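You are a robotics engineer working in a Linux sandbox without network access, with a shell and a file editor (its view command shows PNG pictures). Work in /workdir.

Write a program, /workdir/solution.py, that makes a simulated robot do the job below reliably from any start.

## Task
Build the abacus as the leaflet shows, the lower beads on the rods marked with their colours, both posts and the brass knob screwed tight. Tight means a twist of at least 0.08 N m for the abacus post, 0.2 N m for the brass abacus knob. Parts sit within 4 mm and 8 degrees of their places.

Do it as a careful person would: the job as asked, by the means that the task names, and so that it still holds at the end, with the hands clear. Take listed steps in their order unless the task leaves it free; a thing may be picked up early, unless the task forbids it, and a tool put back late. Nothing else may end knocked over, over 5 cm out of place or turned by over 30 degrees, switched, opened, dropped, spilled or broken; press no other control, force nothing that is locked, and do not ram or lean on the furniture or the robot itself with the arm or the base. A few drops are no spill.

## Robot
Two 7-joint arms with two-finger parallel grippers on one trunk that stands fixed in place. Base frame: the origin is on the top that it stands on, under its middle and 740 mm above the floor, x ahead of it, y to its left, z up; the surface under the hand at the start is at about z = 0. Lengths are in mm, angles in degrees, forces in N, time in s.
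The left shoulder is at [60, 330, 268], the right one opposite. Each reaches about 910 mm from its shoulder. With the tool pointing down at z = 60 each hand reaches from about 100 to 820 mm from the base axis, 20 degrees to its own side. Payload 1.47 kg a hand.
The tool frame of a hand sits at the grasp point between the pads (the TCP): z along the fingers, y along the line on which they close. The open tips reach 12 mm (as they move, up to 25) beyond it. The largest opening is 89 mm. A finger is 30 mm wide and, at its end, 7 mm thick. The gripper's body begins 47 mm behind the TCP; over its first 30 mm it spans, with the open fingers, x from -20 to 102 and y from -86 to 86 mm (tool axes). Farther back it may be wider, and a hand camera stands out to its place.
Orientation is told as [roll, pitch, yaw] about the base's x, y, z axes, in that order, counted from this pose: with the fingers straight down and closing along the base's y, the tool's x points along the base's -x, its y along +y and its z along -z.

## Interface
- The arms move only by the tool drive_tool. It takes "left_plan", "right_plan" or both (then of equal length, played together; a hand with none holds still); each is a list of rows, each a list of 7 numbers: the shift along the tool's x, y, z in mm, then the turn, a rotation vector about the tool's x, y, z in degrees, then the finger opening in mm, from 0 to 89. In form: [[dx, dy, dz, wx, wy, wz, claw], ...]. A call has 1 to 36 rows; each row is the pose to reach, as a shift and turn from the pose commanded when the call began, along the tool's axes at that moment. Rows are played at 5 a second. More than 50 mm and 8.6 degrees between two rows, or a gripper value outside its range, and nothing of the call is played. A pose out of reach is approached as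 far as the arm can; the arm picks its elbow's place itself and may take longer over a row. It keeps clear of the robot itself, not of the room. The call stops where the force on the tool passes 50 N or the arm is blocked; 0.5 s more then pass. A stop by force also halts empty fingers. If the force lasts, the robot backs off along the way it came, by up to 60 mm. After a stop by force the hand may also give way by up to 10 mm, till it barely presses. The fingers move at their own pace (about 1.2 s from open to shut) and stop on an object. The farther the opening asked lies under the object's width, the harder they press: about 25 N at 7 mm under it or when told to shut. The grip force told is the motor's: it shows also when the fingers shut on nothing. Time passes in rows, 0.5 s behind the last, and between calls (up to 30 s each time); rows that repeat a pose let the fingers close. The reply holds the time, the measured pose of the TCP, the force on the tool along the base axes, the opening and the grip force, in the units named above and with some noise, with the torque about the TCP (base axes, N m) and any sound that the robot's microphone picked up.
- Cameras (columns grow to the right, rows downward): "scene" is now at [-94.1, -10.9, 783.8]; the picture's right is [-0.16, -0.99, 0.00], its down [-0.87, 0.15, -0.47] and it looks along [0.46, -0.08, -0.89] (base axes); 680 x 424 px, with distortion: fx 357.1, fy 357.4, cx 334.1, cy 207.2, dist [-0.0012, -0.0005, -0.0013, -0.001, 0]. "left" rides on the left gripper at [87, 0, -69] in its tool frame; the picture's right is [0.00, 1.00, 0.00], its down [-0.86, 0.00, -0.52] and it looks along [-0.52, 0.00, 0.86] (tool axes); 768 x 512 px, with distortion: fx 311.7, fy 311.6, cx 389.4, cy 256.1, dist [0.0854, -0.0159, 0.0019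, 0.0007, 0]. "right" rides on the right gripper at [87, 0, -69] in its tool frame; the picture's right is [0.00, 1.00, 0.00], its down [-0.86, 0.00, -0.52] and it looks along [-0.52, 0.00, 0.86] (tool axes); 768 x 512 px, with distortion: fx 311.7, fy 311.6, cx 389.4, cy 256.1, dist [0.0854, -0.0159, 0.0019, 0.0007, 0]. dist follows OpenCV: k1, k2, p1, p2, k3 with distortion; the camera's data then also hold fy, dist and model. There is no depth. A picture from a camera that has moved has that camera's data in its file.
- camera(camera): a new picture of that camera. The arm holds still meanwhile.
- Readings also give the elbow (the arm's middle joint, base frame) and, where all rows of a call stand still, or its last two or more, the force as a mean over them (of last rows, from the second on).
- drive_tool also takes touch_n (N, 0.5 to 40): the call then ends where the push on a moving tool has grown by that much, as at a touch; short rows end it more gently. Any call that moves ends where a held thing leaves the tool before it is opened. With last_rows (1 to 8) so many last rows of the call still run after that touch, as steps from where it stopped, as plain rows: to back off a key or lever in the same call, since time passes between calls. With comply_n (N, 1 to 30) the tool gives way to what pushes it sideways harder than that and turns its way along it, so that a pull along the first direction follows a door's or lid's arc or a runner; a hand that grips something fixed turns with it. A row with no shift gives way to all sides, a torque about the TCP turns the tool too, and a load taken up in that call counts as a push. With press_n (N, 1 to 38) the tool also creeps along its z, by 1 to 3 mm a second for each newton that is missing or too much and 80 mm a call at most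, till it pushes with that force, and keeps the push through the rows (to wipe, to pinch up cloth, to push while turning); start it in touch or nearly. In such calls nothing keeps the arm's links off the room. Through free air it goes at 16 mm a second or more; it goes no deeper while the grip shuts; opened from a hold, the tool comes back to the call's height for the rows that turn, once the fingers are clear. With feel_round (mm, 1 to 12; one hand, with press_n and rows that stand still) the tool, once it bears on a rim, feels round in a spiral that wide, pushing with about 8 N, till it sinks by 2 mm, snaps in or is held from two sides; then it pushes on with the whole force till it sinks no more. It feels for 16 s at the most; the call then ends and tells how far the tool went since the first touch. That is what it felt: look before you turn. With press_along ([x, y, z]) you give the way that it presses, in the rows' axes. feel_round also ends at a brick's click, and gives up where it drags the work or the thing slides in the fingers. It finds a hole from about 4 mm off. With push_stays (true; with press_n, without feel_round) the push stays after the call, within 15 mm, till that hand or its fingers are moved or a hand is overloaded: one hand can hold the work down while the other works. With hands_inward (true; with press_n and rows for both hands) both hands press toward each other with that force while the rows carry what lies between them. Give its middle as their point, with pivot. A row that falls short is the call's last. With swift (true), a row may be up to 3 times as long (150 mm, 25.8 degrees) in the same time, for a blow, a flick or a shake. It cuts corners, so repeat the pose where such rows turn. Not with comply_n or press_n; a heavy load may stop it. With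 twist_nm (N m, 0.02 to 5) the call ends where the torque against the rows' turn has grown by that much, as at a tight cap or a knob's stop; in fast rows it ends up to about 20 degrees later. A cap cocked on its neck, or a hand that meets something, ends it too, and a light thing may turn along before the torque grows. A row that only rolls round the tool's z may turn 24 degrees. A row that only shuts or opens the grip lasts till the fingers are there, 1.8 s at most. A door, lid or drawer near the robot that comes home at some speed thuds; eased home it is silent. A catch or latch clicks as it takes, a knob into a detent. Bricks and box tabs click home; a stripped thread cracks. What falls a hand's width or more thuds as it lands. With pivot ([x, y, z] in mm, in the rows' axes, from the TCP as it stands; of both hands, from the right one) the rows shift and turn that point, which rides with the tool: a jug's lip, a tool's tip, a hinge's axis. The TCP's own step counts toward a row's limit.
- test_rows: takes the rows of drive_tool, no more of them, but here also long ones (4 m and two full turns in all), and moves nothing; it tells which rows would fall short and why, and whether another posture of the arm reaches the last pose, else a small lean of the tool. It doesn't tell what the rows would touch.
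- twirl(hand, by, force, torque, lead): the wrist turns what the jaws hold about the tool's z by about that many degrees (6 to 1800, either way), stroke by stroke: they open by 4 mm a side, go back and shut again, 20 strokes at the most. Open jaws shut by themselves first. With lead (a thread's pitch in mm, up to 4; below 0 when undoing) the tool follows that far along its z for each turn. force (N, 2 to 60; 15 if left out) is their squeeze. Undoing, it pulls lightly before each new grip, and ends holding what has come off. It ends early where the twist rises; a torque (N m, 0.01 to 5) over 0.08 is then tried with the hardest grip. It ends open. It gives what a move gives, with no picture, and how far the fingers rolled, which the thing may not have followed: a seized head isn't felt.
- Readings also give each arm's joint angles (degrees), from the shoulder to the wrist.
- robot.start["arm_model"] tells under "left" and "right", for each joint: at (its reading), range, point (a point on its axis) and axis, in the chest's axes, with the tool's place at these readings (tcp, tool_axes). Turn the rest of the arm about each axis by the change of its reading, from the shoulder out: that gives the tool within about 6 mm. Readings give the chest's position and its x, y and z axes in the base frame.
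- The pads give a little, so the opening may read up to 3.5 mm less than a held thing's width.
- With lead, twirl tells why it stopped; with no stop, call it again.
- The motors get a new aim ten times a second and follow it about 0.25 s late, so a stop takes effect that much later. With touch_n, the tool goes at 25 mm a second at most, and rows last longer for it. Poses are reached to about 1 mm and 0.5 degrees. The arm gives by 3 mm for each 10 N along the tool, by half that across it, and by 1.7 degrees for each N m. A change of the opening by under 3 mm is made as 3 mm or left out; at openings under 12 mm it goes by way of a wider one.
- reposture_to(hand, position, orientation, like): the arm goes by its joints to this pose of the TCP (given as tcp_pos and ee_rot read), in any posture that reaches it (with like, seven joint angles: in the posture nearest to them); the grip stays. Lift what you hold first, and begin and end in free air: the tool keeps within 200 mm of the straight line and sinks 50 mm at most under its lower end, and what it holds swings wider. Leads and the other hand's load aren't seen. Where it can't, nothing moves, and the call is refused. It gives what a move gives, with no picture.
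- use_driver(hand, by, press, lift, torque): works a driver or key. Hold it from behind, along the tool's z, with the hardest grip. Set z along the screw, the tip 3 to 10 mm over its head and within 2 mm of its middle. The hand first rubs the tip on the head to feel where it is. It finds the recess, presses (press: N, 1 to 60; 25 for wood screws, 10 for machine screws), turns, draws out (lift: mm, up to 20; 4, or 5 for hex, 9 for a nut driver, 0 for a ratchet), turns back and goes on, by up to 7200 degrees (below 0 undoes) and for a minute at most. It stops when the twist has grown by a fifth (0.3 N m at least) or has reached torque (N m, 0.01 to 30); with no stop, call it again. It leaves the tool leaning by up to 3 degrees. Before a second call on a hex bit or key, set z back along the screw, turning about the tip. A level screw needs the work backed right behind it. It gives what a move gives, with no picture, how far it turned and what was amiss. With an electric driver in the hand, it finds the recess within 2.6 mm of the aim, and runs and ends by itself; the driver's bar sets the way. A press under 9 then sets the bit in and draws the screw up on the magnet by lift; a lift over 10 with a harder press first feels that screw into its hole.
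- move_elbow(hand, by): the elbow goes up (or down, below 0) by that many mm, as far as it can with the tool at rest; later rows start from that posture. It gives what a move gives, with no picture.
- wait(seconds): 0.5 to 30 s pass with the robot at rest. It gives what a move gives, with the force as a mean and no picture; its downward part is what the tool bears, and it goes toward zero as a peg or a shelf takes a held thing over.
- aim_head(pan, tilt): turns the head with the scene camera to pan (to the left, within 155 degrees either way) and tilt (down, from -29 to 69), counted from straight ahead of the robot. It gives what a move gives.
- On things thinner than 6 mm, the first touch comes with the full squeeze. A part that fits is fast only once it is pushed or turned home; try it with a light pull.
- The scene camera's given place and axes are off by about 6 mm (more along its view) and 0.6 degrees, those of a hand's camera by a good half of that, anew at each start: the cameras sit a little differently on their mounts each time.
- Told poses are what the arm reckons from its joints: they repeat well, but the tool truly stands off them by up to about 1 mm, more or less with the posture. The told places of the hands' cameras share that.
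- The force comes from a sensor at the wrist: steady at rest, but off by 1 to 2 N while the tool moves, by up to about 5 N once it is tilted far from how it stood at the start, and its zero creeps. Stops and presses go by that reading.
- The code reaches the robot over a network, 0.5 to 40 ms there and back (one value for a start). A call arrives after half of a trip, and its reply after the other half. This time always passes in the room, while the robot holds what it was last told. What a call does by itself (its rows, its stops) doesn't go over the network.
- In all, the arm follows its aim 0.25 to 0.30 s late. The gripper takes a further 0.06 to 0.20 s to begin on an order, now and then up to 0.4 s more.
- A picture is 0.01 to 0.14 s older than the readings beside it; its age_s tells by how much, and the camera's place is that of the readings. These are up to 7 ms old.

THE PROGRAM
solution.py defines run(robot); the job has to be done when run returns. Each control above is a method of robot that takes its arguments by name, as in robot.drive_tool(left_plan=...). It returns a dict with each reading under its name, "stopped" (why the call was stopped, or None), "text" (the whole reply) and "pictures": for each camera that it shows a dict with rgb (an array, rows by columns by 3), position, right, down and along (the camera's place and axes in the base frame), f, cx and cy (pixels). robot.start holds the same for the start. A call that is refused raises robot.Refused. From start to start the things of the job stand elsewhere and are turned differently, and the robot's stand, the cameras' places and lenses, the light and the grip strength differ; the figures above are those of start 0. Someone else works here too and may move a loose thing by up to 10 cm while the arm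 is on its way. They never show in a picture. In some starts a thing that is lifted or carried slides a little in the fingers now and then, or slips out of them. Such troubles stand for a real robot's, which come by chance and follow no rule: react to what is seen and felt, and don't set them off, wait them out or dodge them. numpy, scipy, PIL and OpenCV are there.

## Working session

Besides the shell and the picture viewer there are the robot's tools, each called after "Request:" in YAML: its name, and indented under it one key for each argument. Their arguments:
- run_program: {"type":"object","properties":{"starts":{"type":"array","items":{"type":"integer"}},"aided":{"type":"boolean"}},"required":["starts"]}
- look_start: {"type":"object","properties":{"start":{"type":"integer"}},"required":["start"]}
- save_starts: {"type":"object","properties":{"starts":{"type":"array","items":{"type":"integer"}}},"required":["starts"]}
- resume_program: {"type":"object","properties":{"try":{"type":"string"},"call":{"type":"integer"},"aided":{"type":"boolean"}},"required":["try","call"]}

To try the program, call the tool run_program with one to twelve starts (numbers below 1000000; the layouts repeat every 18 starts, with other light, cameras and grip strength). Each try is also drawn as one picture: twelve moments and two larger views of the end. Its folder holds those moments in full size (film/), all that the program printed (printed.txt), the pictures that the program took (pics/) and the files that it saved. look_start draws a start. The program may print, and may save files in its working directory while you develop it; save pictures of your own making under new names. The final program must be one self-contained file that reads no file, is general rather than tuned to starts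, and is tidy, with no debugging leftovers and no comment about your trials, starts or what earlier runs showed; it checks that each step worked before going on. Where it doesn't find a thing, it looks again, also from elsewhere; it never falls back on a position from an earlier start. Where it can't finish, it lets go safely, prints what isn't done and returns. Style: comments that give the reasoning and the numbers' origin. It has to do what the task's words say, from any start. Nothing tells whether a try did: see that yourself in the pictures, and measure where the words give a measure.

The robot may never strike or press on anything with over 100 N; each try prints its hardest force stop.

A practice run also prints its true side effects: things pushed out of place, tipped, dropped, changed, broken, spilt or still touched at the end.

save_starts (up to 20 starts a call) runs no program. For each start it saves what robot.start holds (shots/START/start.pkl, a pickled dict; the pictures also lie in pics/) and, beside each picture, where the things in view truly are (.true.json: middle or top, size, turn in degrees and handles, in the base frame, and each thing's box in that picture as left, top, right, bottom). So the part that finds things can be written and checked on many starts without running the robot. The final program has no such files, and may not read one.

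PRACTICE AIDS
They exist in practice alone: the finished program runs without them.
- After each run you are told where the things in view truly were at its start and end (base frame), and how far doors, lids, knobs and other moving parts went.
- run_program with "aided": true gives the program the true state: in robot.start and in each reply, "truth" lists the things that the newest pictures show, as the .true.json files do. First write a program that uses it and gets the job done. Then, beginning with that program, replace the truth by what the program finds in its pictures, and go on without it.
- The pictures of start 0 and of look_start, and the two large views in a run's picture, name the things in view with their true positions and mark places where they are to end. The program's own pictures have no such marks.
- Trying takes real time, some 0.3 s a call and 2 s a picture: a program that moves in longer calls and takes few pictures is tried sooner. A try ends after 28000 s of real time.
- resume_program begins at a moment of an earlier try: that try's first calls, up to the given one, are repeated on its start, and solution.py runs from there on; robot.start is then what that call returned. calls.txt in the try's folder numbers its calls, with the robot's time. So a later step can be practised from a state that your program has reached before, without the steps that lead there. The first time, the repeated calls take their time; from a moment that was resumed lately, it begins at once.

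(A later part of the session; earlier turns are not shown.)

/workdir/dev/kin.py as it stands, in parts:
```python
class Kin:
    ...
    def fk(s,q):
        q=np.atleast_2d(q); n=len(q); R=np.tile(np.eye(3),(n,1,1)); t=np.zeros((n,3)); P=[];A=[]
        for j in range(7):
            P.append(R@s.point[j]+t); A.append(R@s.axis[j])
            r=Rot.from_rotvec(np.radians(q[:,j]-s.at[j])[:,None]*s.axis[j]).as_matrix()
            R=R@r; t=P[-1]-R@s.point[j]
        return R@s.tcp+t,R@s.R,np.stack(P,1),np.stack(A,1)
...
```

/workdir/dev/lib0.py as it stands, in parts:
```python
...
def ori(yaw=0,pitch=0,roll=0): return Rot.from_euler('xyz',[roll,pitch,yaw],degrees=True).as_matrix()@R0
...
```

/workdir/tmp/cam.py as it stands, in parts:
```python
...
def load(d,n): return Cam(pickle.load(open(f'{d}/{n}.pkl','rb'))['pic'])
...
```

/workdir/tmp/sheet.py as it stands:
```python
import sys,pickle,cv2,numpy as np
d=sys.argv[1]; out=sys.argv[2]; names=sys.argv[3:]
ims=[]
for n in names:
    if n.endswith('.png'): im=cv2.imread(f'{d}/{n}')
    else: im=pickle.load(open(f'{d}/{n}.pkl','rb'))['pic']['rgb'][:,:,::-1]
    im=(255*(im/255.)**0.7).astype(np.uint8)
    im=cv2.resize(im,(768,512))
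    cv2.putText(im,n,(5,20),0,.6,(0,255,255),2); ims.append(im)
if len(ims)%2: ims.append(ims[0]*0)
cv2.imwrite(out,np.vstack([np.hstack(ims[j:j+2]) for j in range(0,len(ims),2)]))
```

View /workdir/tmp/a.png

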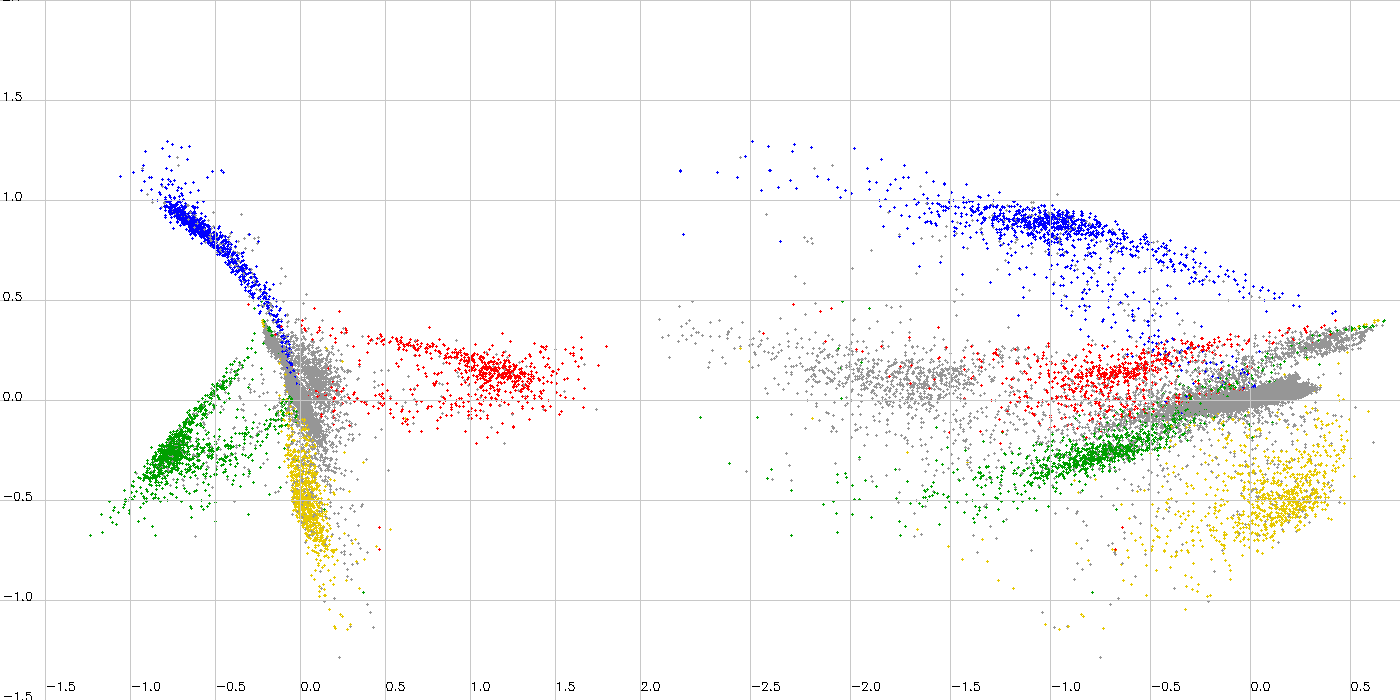

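```bash
cd /workdir && cat > tmp/k2.py <<'E'
exec(open('dev/lib0.py').read()); exec(open('dev/kin.py').read())
np.set_printoptions(suppress=True,precision=2,linewidth=150)
for i in (0,9):
    s=pickle.load(open(f'shots/{i}/start.pkl','rb'))
    print(s['chest position'],s['chest axes'])
    for h in('left','right'):
        K=Kin(s['arm_model'][h],np.array(s['chest position']))
        t,R,P,A=K.fk(np.zeros(7)); print(h,t[0],R[0].round(3).tolist()); print(np.hstack([P[0],A[0]]))
        p=s['pictures'][h]; r=s[h+'_ee_rot']; Rt=ori(r[2],r[1],r[0])
        print('mount',Rt.T@(p['position']-s[h+'_tcp_pos']),np.degrees(Rot.from_matrix(Rt.T@np.array([p['right'],p['down'],p['along']]).T@np.array([[0,1,0],[-.855,0,-.5186],[-.5186,0,.855]])).as_rotvec()))
for i in range(18):
    s=pickle.load(open(f'shots/{i}/start.pkl','rb'))
    print(i,s['left_tcp_pos'],s['left_elbow'],s['right_tcp_pos'],s['right_elbow'],s['left_joint angles'][6],s['right_joint angles'][6])
E
python3 tmp/k2.py; python3 tmp/sheet.py runs/007_start13 tmp/a.png sl sr pl pr
```

```text
[-0.0, -0.1, 268.0] [[1.0, -0.0004, 0.0], [0.0004, 1.0, 0.0], [0.0, 0.0, 1.0]]
left [ -40.94  329.87 1150.32] [[-1.0, 0.0, 0.0], [-0.0, -1.0, -0.0], [0.0, -0.0, 1.0]]
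[[  60.    329.9   268.      0.      0.     -1.  ]
 [  60.    329.9   268.     -0.      1.      0.  ]
 [  60.01  329.87  561.03   -0.      0.     -1.  ]
 [ 112.53  329.94  561.     -0.      1.      0.  ]
 [  35.06  329.82  903.48   -0.      0.     -1.  ]
 [  35.06  329.82  903.48   -0.      1.      0.  ]
 [ -40.92  329.84 1000.52   -0.      0.     -1.  ]]
mount [ 85.68   0.13 -69.15] [-0.13  0.12  0.06]
right [ -40.96 -330.16 1150.36] [[-1.0, -0.0, -0.0], [0.0, -1.0, -0.0], [-0.0, -0.0, 1.0]]
[[  60.   -330.1   268.      0.      0.      1.  ]
 [  60.   -330.1   268.     -0.      1.      0.  ]
 [  59.92 -330.13  561.06   -0.      0.      1.  ]
 [ 112.46 -330.16  561.07    0.      1.      0.  ]
 [  34.95 -330.11  903.59   -0.     -0.      1.  ]
 [  34.95 -330.11  903.59    0.      1.      0.  ]
 [ -41.01 -330.13 1000.56   -0.     -0.      1.  ]]
mount [ 86.1   -0.55 -69.1 ] [-0.07  0.11  0.  ]
[-0.1, 0.0, 267.9] [[1.0, -0.0004, 0.0], [0.0004, 1.0, 0.0], [0.0, 0.0, 1.0]]
left [ -41.06  330.1  1150.23] [[-1.0, 0.0, 0.0], [-0.0, -1.0, 0.0], [0.0, 0.0, 1.0]]
[[  59.9   330.    267.9     0.      0.     -1.  ]
 [  59.9   330.    267.9    -0.      1.      0.  ]
 [  59.91  330.01  560.92   -0.     -0.     -1.  ]
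 [ 112.43  329.97  560.92   -0.      1.     -0.  ]
 [  34.96  330.03  903.41   -0.     -0.     -1.  ]
 [  34.96  330.03  903.41   -0.      1.     -0.  ]
 [ -41.04  330.07 1000.43   -0.     -0.     -1.  ]]
mount [ 85.4  -0.5 -69.3] [-0.02  0.17  0.1 ]
right [ -41.08 -329.98 1150.27] [[-1.0, 0.0, -0.0], [-0.0, -1.0, 0.0], [-0.0, 0.0, 1.0]]
[[  59.9  -330.    267.9     0.      0.      1.  ]
 [  59.9  -330.    267.9    -0.      1.      0.  ]
 [  59.88 -329.97  560.97   -0.     -0.      1.  ]
 [ 112.36 -329.99  560.93   -0.      1.     -0.  ]
 [  34.85 -330.01  903.49    0.      0.      1.  ]
 [  34.85 -330.01  903.49   -0.      1.     -0.  ]
 [ -41.1  -329.96 1000.47   -0.      0.      1.  ]]
mount [ 86.2   -0.75 -69.  ] [0.01 0.19 0.06]
0 [387.2, 253.8, 339.3] [70.9, 522.1, 495.2] [459.8, -52.5, 272.6] [111.0, -294.9, 559.1] -134.0 -145.0
1 [364.6, 285.5, 310.9] [10.1, 512.0, 498.0] [458.3, -68.9, 248.0] [107.0, -299.9, 560.1] -142.6 -146.7
2 [366.8, 136.7, 319.0] [39.9, 411.0, 554.1] [353.5, -168.7, 354.1] [29.0, -439.0, 543.0] -138.3 -137.9
3 [482.8, 93.0, 284.5] [111.8, 302.1, 560.0] [261.7, -676.1, 266.3] [86.9, -289.9, 561.8] -150.6 112.7
4 [410.7, 213.3, 296.7] [18.1, 380.9, 558.0] [439.1, -147.7, 297.6] [92.0, -396.8, 556.2] -155.8 -141.5
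5 [485.9, 81.9, 246.3] [125.1, 299.1, 556.8] [371.6, -276.0, 320.4] [31.0, -520.9, 495.0] -148.8 -139.1
6 [383.5, 78.9, 315.9] [53.2, 349.2, 565.0] [377.8, -266.2, 347.6] [42.0, -510.1, 504.1] -140.5 -139.1
7 [581.2, 328.1, 255.7] [202.0, 515.2, 454.1] [441.4, -138.7, 274.5] [76.0, -354.0, 564.0] -145.5 -148.4
8 [390.0, 37.0, 333.7] [67.0, 316.0, 564.9] [344.3, -310.8, 350.6] [4.2, -531.9, 479.1] -139.4 -141.5
9 [440.9, 494.3, 334.0] [57.0, 307.0, 565.1] [387.8, 52.6, 294.4] [111.1, -272.0, 556.1] 153.3 -130.3
10 [442.0, 482.3, 276.9] [60.1, 296.9, 564.2] [389.5, 39.8, 350.5] [107.9, -278.0, 557.0] 152.9 -131.5
11 [410.7, 214.2, 281.8] [79.9, 485.0, 521.8] [382.1, -83.5, 293.4] [48.9, -349.0, 565.0] -135.7 -141.3
12 [454.2, 238.1, 259.6] [82.0, 443.9, 541.8] [440.6, -142.5, 277.7] [93.9, -390.1, 557.9] -146.9 -141.9
13 [385.2, 71.3, 336.0] [52.1, 338.0, 565.2] [424.9, -279.8, 322.8] [86.0, -525.1, 491.8] -141.3 -138.0
14 [434.5, 159.4, 289.4] [54.0, 351.0, 565.0] [437.8, -249.0, 271.7] [107.1, -517.1, 495.0] -152.7 -134.5
15 [443.6, 129.6, 291.6] [75.1, 342.0, 565.1] [377.3, -267.6, 329.6] [38.1, -514.0, 501.0] -149.5 -139.0
16 [354.6, 297.2, 346.5] [52.0, 558.9, 457.9] [459.6, -54.3, 274.7] [110.1, -296.1, 558.9] -133.0 -145.2
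17 [346.8, 446.6, 356.1] [-14.1, 230.1, 537.9] [389.2, 43.6, 339.6] [108.9, -277.0, 557.1] 147.3 -131.1
```

View /workdir/tmp/a.png

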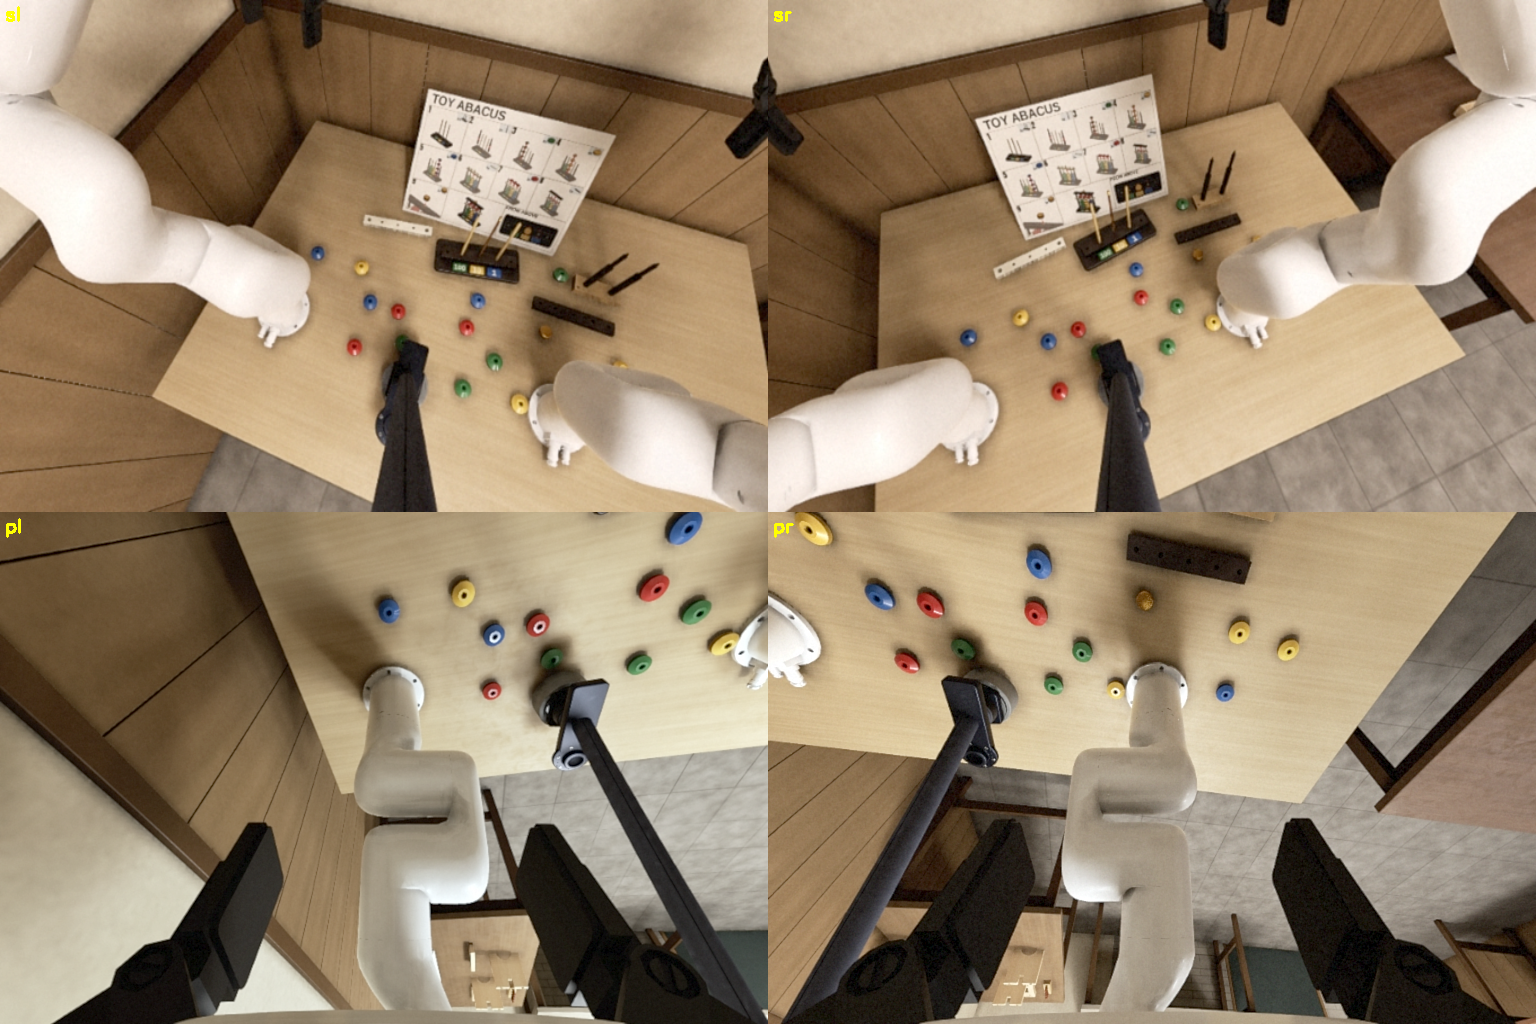

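```bash
cd /workdir && cat > tmp/k3.py <<'E'
exec(open('dev/lib0.py').read()); exec(open('dev/kin.py').read())
import glob
np.set_printoptions(suppress=True,precision=2,linewidth=150)
M=np.array([[0,1,0],[-.855,0,-.5186],[-.5186,0,.855]])
def m(p,s,h):
    r=s[h+'_ee_rot']; Rt=ori(r[2],r[1],r[0])
    return np.r_[Rt.T@(p['position']-s[h+'_tcp_pos']),np.degrees(Rot.from_matrix(Rt.T@np.array([p['right'],p['down'],p['along']]).T@M).as_rotvec())]
for i in range(0,18,2):
    s=pickle.load(open(f'shots/{i}/start.pkl','rb'))
    print(i,*[m(s['pictures'][h],s,h) for h in('left','right')])
for f in sorted(glob.glob('runs/006_start0/*.pkl'))[:14]+sorted(glob.glob('runs/004_start0/*.pkl'))[:8]:
    d=pickle.load(open(f,'rb')); h='right' if np.linalg.norm(d['pic']['position']-d['read']['right_tcp_pos'])<130 else 'left'
    print(f[5:],h,m(d['pic'],d['read'],h),d['read'][h+'_ee_rot'])
E
python3 tmp/k3.py; head -c 1500 runs/006_start0/calls.txt
```

```text
0 [ 85.68   0.13 -69.15  -0.13   0.12   0.06] [ 86.1   -0.55 -69.1   -0.07   0.11   0.  ]
2 [ 87.7   -0.5  -69.2    0.01   0.09   0.1 ] [ 87.     0.7  -69.1   -0.02   0.11   0.1 ]
4 [ 87.4    0.9  -69.1    0.11   0.11   0.05] [ 86.7    0.45 -69.     0.06   0.13  -0.02]
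6 [ 87.6    0.75 -69.2   -0.04   0.15   0.01] [ 86.4    0.5  -69.3    0.03   0.08   0.01]
8 [ 88.08  -0.48 -69.45  -0.01   0.15  -0.07] [ 87.23   0.51 -69.25   0.06   0.08  -0.05]
10 [ 86.7   -1.45 -69.2   -0.03   0.05  -0.05] [ 87.    -0.6  -68.7    0.     0.07   0.03]
12 [ 87.2    1.   -69.1   -0.11   0.13   0.09] [ 86.38   0.52 -68.95  -0.04   0.14   0.03]
14 [ 85.7   -1.02 -69.4    0.04   0.14  -0.03] [ 86.9   -0.72 -68.8    0.08   0.12  -0.02]
16 [ 87.3   -0.75 -69.1    0.03   0.16  -0.08] [ 87.4   -0.25 -69.2    0.01   0.17  -0.03]
006_start0/all_done.pkl right [ 86.05  -0.3  -68.88  -0.12   0.07  -0.01] [0.1, -9.7, 1.0]
006_start0/b_done.pkl left [ 85.38   0.07 -69.45  -0.09   0.13  -0.02] [0.1, -0.1, 0.1]
006_start0/b_grip.pkl left [ 85.4    0.42 -68.9   -0.1    0.08   0.04] [0.1, 0.0, 0.2]
006_start0/b_on.pkl left [ 85.38   0.42 -69.25  -0.11   0.12   0.06] [0.1, -0.1, 0.2]
006_start0/b_over.pkl left [ 85.38   0.27 -69.35  -0.06   0.15  -0.03] [0.1, -0.1, 0.1]
006_start0/beam_done.pkl left [ 86.62  -0.93 -69.65   0.01  -0.01   0.04] [0.1, 0.1, 89.7]
006_start0/beam_grip.pkl left [ 85.94  -1.11 -69.25  -0.08  -0.04   0.05] [0.1, 0.1, 70.7]
006_start0/beam_on.pkl left [ 86.39  -1.13 -69.5   -0.05  -0.02   0.03] [0.1, 0.0, 89.7]
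006_start0/beam_over.pkl left [ 86.29  -1.01 -69.2    0.02  -0.04   0.01] [0.2, 0.0, 89.7]
006_start0/beam_pre.pkl left [ 85.88  -0.98 -69.25  -0.08  -0.04   0.07] [0.1, 0.1, 70.7]
006_start0/g_done.pkl left [ 85.58   0.05 -69.35  -0.1    0.15  -0.02] [0.0, -0.1, 0.1]
006_start0/g_grip.pkl left [ 85.7    0.42 -68.9   -0.11   0.07   0.03] [0.1, 0.0, 0.2]
006_start0/g_on.pkl left [ 85.1    0.42 -68.9   -0.11   0.12   0.07] [0.1, 0.0, 0.2]
006_start0/g_over.pkl left [ 85.3    0.17 -69.1   -0.1    0.11  -0.03] [0.1, 0.0, 0.1]
1 2.5 s drive_tool
2 4.1 s drive_tool
3 5.7 s drive_tool
4 7.1 s drive_tool
5 8.7 s drive_tool
6 10.2 s drive_tool
7 11.8 s drive_tool
8 15.8 s drive_tool
9 79.2 s twirl
10 121.8 s twirl
11 123.0 s drive_tool
12 127.8 s drive_tool
13 130.0 s drive_tool
14 131.6 s drive_tool
15 133.1 s drive_tool
16 134.5 s drive_tool
17 136.1 s drive_tool
18 138.7 s drive_tool
19 140.2 s drive_tool
20 144.3 s drive_tool
21 206.7 s twirl
22 266.5 s twirl
23 268.0 s drive_tool
24 272.2 s drive_tool
25 274.4 s drive_tool
26 275.9 s drive_tool
27 277.9 s drive_tool
28 279.2 s drive_tool
29 280.6 s drive_tool
30 280.6 s camera
31 282.5 s drive_tool
32 284.0 s drive_tool
33 285.2 s drive_tool
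34 285.2 s camera
35 290.4 s drive_tool
36 290.4 s camera
37 292.0 s drive_tool
38 293.0 s drive_tool
39 293.1 s camera
40 294.2 s drive_tool
41 296.0 s drive_tool
42 297.4 s drive_tool
43 299.3 s drive_tool
44 299.4 s camera
45 301.1 s drive_tool
46 302.3 s drive_tool
47 303.5 s drive_tool
48 303.5 s camera
49 308.7 s drive_tool
50 308.8 s camera
51 310.6 s drive_tool
52 311.5 s drive_tool
53 311.6 s camera
54 314.1 s drive_tool
55 315.9 s drive_tool
56 317.3 s drive_tool
57 319.2 s drive_tool
58 319.2 s camera
59 321.0 s drive_tool
60 323.9 s drive_tool
61 325.1 s drive_tool
62 325.2 s camera
63 329.9 s drive_tool
64 329.9 s camera
65 331.5 s drive_tool
66 332.5 s drive_tool
67 332.5 s camera
68 334.9 s drive_tool
69 336.8 s drive_tool
70 338.2 s drive_tool
71 338.2 s camera
72 339.6 s drive_tool
73 339.7 s Traceback (most recent call last):
  File "/workdir/tmp/k3.py", line 12, in <module>
    d=pickle.load(open(f,'rb')); h='right' if np.linalg.norm(d['pic']['position']-d['read']['right_tcp_pos'])<130 else 'left'
                                                                                  ~~~~~~~~~^^^^^^^^^^^^^^^^^
KeyError: 'right_tcp_pos'
```

```bash
mkdir -p /workdir/src && cd /workdir && cat > src/a_geom.py <<'E'
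"""Builds the toy abacus: two posts, twelve lower beads, the beam, three red beads, the rail, the knob.

Every part is found in a survey, measured from close by, gripped, measured again in the fingers
against the base, lowered with a touch guard and looked at once it is in place.  Units: mm, degrees, N.
"""
import itertools
from collections import namedtuple

import cv2
import numpy as np
from scipy.spatial.transform import Rotation

# ---------------------------------------------------------------------------------- geometry

DOWN = np.diag([-1., 1., -1.])      # the tool's axes at orientation [0, 0, 0]
UP = np.array([0., 0., 1.])


def rot(x=0., y=0., z=0.):
    return Rotation.from_rotvec([x, y, z], degrees=True).as_matrix()


def orthonormal(m):
    u, _, v = np.linalg.svd(np.array(m, float))
    return u @ v


def norm(v):
    return np.linalg.norm(v, axis=-1)


def ramp(x, lo, hi):
    """0 at lo, 1 at hi, linear between."""
    return np.clip((x - lo) / (hi - lo), 0, 1)


class Pose:
    """A place p and axes R (columns).  pose @ pose composes, pose(points) transforms."""

    def __init__(self, p=(0, 0, 0), R=np.eye(3)):
        self.p, self.R = np.array(p, float), R

    def __matmul__(self, other):
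        return Pose(self(other.p), self.R @ other.R)

    def __call__(self, points):
        return np.asarray(points, float) @ self.R.T + self.p

    def inv(self):
        return Pose(-self.R.T @ self.p, self.R.T)

    def moved(self, shift):
        return Pose(self.p + shift, self.R)

    def nudged(self, step):
        """Shifted and turned by six numbers in its own axes."""
        return self @ Pose(step[:3], rot(*step[3:]))

    @property
    def yaw(self):
        return np.degrees(np.arctan2(self.R[1, 0], self.R[0, 0]))


def flat(x, y, yaw=0., z=0.):
    return Pose([x, y, z], rot(z=yaw))


def block(length, width, z0, z1, x=0., y=0., corner=0.):
    """An upright prism over a rectangle with round corners: pose, half sizes, corner radius."""
    return Pose([x, y, (z0 + z1) / 2]), np.array([length, width, z1 - z0]) / 2, corner


def drum(diameter, z0, z1, x=0., y=0.):
    return block(diameter, diameter, z0, z1, x, y, diameter / 2)


def corners(prism):
    pose, half, r = prism
    a = np.radians(np.arange(7.5, 360, 15))
    way = np.stack([np.cos(a), np.sin(a)], 1)
    xy = np.sign(way) * (half[:2] - r) + r * way
    return pose(np.vstack([np.c_[xy, np.full(len(a), z)] for z in (-half[2], half[2])]))


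def rim_distance(xy, half, r):
    """Signed distance to a rectangle with round corners."""
    d = np.abs(xy) - half + np.asarray(r)[..., None]
    return norm(np.maximum(d, 0)) + np.minimum(d.max(-1), 0) - r


class Solids:
    """Prisms to keep clear of, each with the margin that it asks for."""

    def __init__(self, items=()):
        self.items = list(items)

    def add(self, pose, prisms, margin):
        self.items += [(pose @ own, half, r, margin) for own, half, r in prisms]
        return self

    def distance(self, points):
        """Distance of each point to the nearest prism, less its margin."""
        points = np.asarray(points, np.float32)
        best = np.full(points.shape[:-1], 1e3, np.float32)
        for pose, half, r, margin in self.items:
            local = np.abs((points - pose.p.astype(np.float32)) @ pose.R.astype(np.float32))
            near = (local < half + margin + 120).all(-1)     # no ball of the robot is this large
            if near.any():
                local = local[near]
                d = np.stack([rim_distance(local[:, :2], half[:2], r), local[:, 2] - half[2]], -1)
                d = norm(np.maximum(d, 0)) + np.minimum(d.max(-1), 0) - margin
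                best[near] = np.minimum(best[near], d)
        return best

    def hide(self, eye, point):
        """Whether the line of sight from the eye to the point meets a prism."""
        return self.distance(np.linspace(point, eye, int(norm(eye - point) / 4) + 2)).min() < 0

E
cat > src/c_arm.py <<'E'
# -------------------------------------------------------------------------------------- arms

# Balls (x ahead, y inward, z up from the shoulder, radius) round the links of the upright arm,
# by the joint that they follow.  The link lengths are those of arm_model, the girths from pictures.
LINK_BALLS = {
    1: [(0, 0, 0, 62), (0, 62, 0, 62), (0, 68, 70, 55), (0, 60, 135, 58), (0, 0, 140, 58), (0, 0, 210, 52)],
    2: [(52, 40, 293, 62), (52, -40, 293, 62)],
    3: [(-25, 0, 380, 58), (-25, 0, 450, 52), (-25, 0, 520, 52), (-25, 0, 580, 52)],
    5: [(-25, 25, 635, 50), (-25, -25, 635, 50), (-101, 0, 625, 48), (-101, 0, 670, 44)],
}
UPPER_ARM = 8           # so many of these balls belong to the upper arm

# Balls in the tool's axes round the gripper's body, the box on its back, its camera and its flange.
HAND_BALLS = np.array(
    [(x, y, -61, 15) for x in (-13, 13) for y in (-38, -13, 13, 38)]
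    + [(0, y, z, r) for y in (-22, 22) for z, r in ((-80, 33), (-108, 36), (-135, 39))]
    + [(-42, y, z, 17) for y in (-8, 8) for z in (-93, -112)]
    + [(92, 0, -68, 21), (92, 0, -92, 22), (60, 0, -115, 18), (0, 0, -175, 52)], float)

# The head's mast: foot, neck, plate, and the pole that leans back from the plate.
MAST = [drum(96, 0, 55), drum(70, 55, 100), block(184, 56, 98, 112, x=-18),
        (Pose([-66, 0, 462], rot(y=-8.1)), np.array([22., 22., 362.]), 0.)]
COLUMN = [drum(128, 0, 16), drum(108, 0, 268), block(50, 50, 10, 70, x=-70)]

PARK = np.array([0., -10, 0, 35, 0, 40, 0])         # upright, out of the other arm's way


def tip_reach(gap):
    """How far the finger tips stand beyond the TCP: 25 when nearly shut, 12 when wide open."""
    return 25 - 13 * (max(gap - 20, 0) / 69) ** 2


def hand_balls(gap):
    """Balls round the hand at this opening: thin tips, pads, the flaring linkage, then the body."""
    tip, y, knuckle = tip_reach(gap), gap / 2, 40 + .37 * gap
    finger = [(x, y + 3.6, tip - z, 3.7) for x in np.linspace(-11.5, 11.5, 5) for z in (3.7, 9)]
    finger += [(x, y + 6.5, tip - z, 7) for x in (-8.5, 0, 8.5) for z in (17, 27, 38)]
    finger += [(0, *at, 15) for at in np.linspace((y + 14, tip - 50), (knuckle, -50), 3)]
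    return np.vstack([finger, np.array(finger) * [1, -1, 1, 1], HAND_BALLS])


class Chain:
    """The kinematics of one arm, for many postures at once."""

    def __init__(self, model, chest):
        self.limits = np.array(model['range'], float)
        self.points = np.array(model['point']) + chest
        self.axes = np.array(model['axis']) / norm(model['axis'])[:, None]
        self.tool = Pose(np.array(model['tcp']) + chest, orthonormal(model['tool_axes']).T)
        # Restate the model for the posture with all joints at zero.
        Rs, ts = self.links(-np.array(model['at'], float))
        self.points = np.einsum('jab,jb->ja', Rs[0], self.points) + ts[0]
        self.axes = np.einsum('jab,jb->ja', Rs[0], self.axes)
        self.tool = Pose(ts[0, 6], Rs[0, 6]) @ self.tool
        self.shoulder = self.points[1]
        inward = np.array([1, -np.sign(self.shoulder[1]), 1])
        self.joint_of = np.array([j for j, balls in LINK_BALLS.items() for _ in balls])
        balls = np.vstack(list(LINK_BALLS.values())).astype(float)
        self.centres, self.radii = self.shoulder + balls[:, :3] * inward, balls[:, 3]

    def links(self, q):
        q = np.atleast_2d(q)
        R, t, Rs, ts = np.tile(np.eye(3), (len(q), 1, 1)), np.zeros((len(q), 3)), [], []
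        for j in range(7):
            hinge = R @ self.points[j] + t
            R = R @ Rotation.from_rotvec(np.radians(q[:, j, None]) * self.axes[j]).as_matrix()
            t = hinge - R @ self.points[j]
            Rs.append(R)
            ts.append(t)
        return np.stack(Rs, 1), np.stack(ts, 1)

    def tool_at(self, q):
        Rs, ts = self.links(q)
        return Rs[:, 6] @ self.tool.p + ts[:, 6], Rs[:, 6] @ self.tool.R

    def balls(self, q, on_tool):
        """Centres (postures x balls x 3) and radii of the links' balls, then of those on the tool."""
        Rs, ts = self.links(q)
        arm = np.einsum('nkab,kb->nka', Rs[:, self.joint_of], self.centres) + ts[:, self.joint_of]
        hand = np.einsum('nab,kb->nka', Rs[:, 6], self.tool(on_tool[:, :3])) + ts[:, 6, None]
        return np.hstack([arm, hand]), np.r_[self.radii, on_tool[:, 3]]

    def solve(self, poses, seed=None, swivel=0.):
        """Joint angles for the poses, and which of them are reached within the joints' ranges.

        The third joint is held, so that the elbow stays above the line to the hand unless swivelled.
        """
        p, R = np.array([x.p for x in poses]), np.array([x.R for x in poses])
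        if seed is None:
            wrist = p - 247 * R[:, :, 2] - self.shoulder
            q = np.tile([0., 10, swivel, 110, 0, 60, 0], (len(p), 1))
            q[:, 0] = np.degrees(np.arctan2(wrist[:, 1], wrist[:, 0])) * self.axes[0, 2] - swivel
            left = self.tool_at(q)[1].transpose(0, 2, 1) @ R
            q[:, 6] = np.degrees(np.arctan2(left[:, 1, 0], left[:, 0, 0])) * self.axes[6, 2]
        else:
            q = np.array(np.broadcast_to(seed, (len(p), 7)))
        for _ in range(25):     # damped least squares; 300 mm weigh as much as a radian
            Rs, ts = self.links(q)
            tcp = Rs[:, 6] @ self.tool.p + ts[:, 6]
            turn = Rotation.from_matrix(R @ (Rs[:, 6] @ self.tool.R).transpose(0, 2, 1)).as_rotvec()
            error = np.hstack([(p - tcp) / 300, turn])
            if np.abs(error).max() < 1e-4:
                break
            axes = np.einsum('njab,jb->nja', Rs, self.axes)
            levers = tcp[:, None] - np.einsum('njab,jb->nja', Rs, self.points) - ts
            J = np.concatenate([np.cross(axes, levers) / 300, axes], 2)
            J[:, 2] = 0
            step = (J @ np.linalg.solve(J.transpose(0, 2, 1) @ J + 2e-3 * np.eye(6), error[..., None]))[..., 0]
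            q += np.degrees(step / np.maximum(1, np.abs(step).max(1, keepdims=True) / .5))
        q[:, ::2] = (q[:, ::2] + 180) % 360 - 180
        # Near the last joint's stops the arm starts to swing its elbow aside, and a nearly
        # straight elbow leaves no room for corrections.
        spare = np.minimum(q - self.limits[:, 0], self.limits[:, 1] - q)
        return q, (np.abs(error).max(1) < 2e-3) & (spare > [8, 8, 8, 8, 8, 8, 22]).all(1) & (q[:, 3] > 30)

E
cat > dev/e7.py <<'E'
import pickle,sys
def run(robot):
    sys.stdout=open('log.txt','w')
    s=robot.start; K={h:Chain(s['arm_model'][h],np.array(s['chest position'])) for h in('left','right')}
    st={'last':s}
    def rpy(R): return [float(x) for x in Rotation.from_matrix(R@DOWN).as_euler('xyz',degrees=True)]
    def toq(h,q):
        p,R=K[h].tool_at(q)
        try: st['last']=r=robot.reposture_to(hand=h,position=p[0].tolist(),orientation=rpy(R[0]),like=[float(x) for x in q])
        except robot.Refused as e: print('REFUSED',h,np.round(q),e); return False
        print(h,r['clock'],np.round(q),r[h+'_joint angles'],r['stopped']); return True
    def pic(c,name):
        st['last']=robot.wait(seconds=.5)
        p=robot.camera(camera=c)['pictures'][c]
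        pickle.dump({'pic':p,'cam':c,'read':{k:v for k,v in st['last'].items() if k not in('pictures','truth')}},open(name+'.pkl','wb'))
    def rows(h,rr): st['last']=robot.drive_tool(**{h+'_plan':[[float(x) for x in r] for r in rr]})
    b=[t for t in s['truth'] if 'base' in t['name']][0]; pickle.dump(s['truth'],open('truth.pk','wb'))
    for h in('left','right'): toq(h,np.array([0,-25,0,85,0,120,0.]))
    for pan in(20,-20):
        robot.aim_head(pan=pan,tilt=62); pic('scene',f's{pan}')
    for h in('left','right'): pic(h,'p'+h[0])
    toq('left',PARK)
    for h in('right','left'):
        ok=False
        top=Pose([*b['centre'][:2],290],DOWN)
        q,good=K[h].solve([Pose(top.p,rot(z=y)@DOWN) for y in range(0,360,30)])
        if good.any():
            q=q[good][0]; q[6]=-135*K[h].axes[6,2]
            if toq(h,q):
                for k in range(4):
                    if k: rows(h,[[0,0,0,0,0,22.5*j,89] for j in range(1,5)])
                    pic(h,f'c{h[0]}{k}')
                q[6]=0; toq(h,q)
        toq(h,np.array([0,-25,0,85,0,120,0.])); toq(h,PARK)
    robot.aim_head(pan=0,tilt=62); pic('scene','s0')
    sys.stdout.flush()
E
cat src/a_geom.py src/c_arm.py dev/e7.py > solution.py; python3 - <<'E'
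exec(open('/workdir/solution.py').read())
np.set_printoptions(suppress=True,precision=1)
s=pickle.load(open('/workdir/shots/0/start.pkl','rb'))
for h in('left','right'):
    K=Chain(s['arm_model'][h],np.array(s['chest position']))
    print(K.tool_at(s[h+'_joint angles'])[0],s[h+'_tcp_pos'],K.tool_at([0,-25,0,85,0,120,0.])[0],K.tool_at(PARK)[0])
    import time;t=time.time()
    print(*K.solve([Pose([380,-98,290],rot(z=y)@DOWN) for y in range(0,360,60)]),time.time()-t)
E
```

```text
[[386.7 253.9 339. ]] [387.2, 253.8, 339.3] [[317.6 330.  547.2]] [[ 327.   329.9 1082. ]]
[[  53.2   11.     0.    93.2    0.    75.8 -126.8]
 [  53.2   11.     0.    93.2    0.    75.8  -66.8]
 [  53.2   11.     0.    93.2    0.    75.8   -6.8]
 [  53.2   11.     0.    93.2    0.    75.8   53.2]
 [  53.2   11.     0.    93.2    0.    75.8  113.2]
 [  53.2   11.     0.    93.2    0.    75.8  173.2]] [ True  True  True  True  True False] 0.0017499923706054688
[[459.6 -52.3 272.3]] [459.8, -52.5, 272.6] [[ 317.5 -330.1  547.4]] [[ 326.9 -330.2 1082. ]]
[[  36.   -16.1    0.   123.3   -0.    72.8 -144. ]
 [  36.   -16.1    0.   123.3   -0.    72.8  156. ]
 [  35.9  -16.1    0.   123.3   -0.    72.8   95.9]
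 [  36.   -16.1    0.   123.3   -0.    72.8   36. ]
 [  36.   -16.1    0.   123.3   -0.    72.8  -24. ]
 [  36.   -16.1    0.   123.3   -0.    72.8  -84. ]] [ True False  True  True  True  True] 0.0012202262878417969
```

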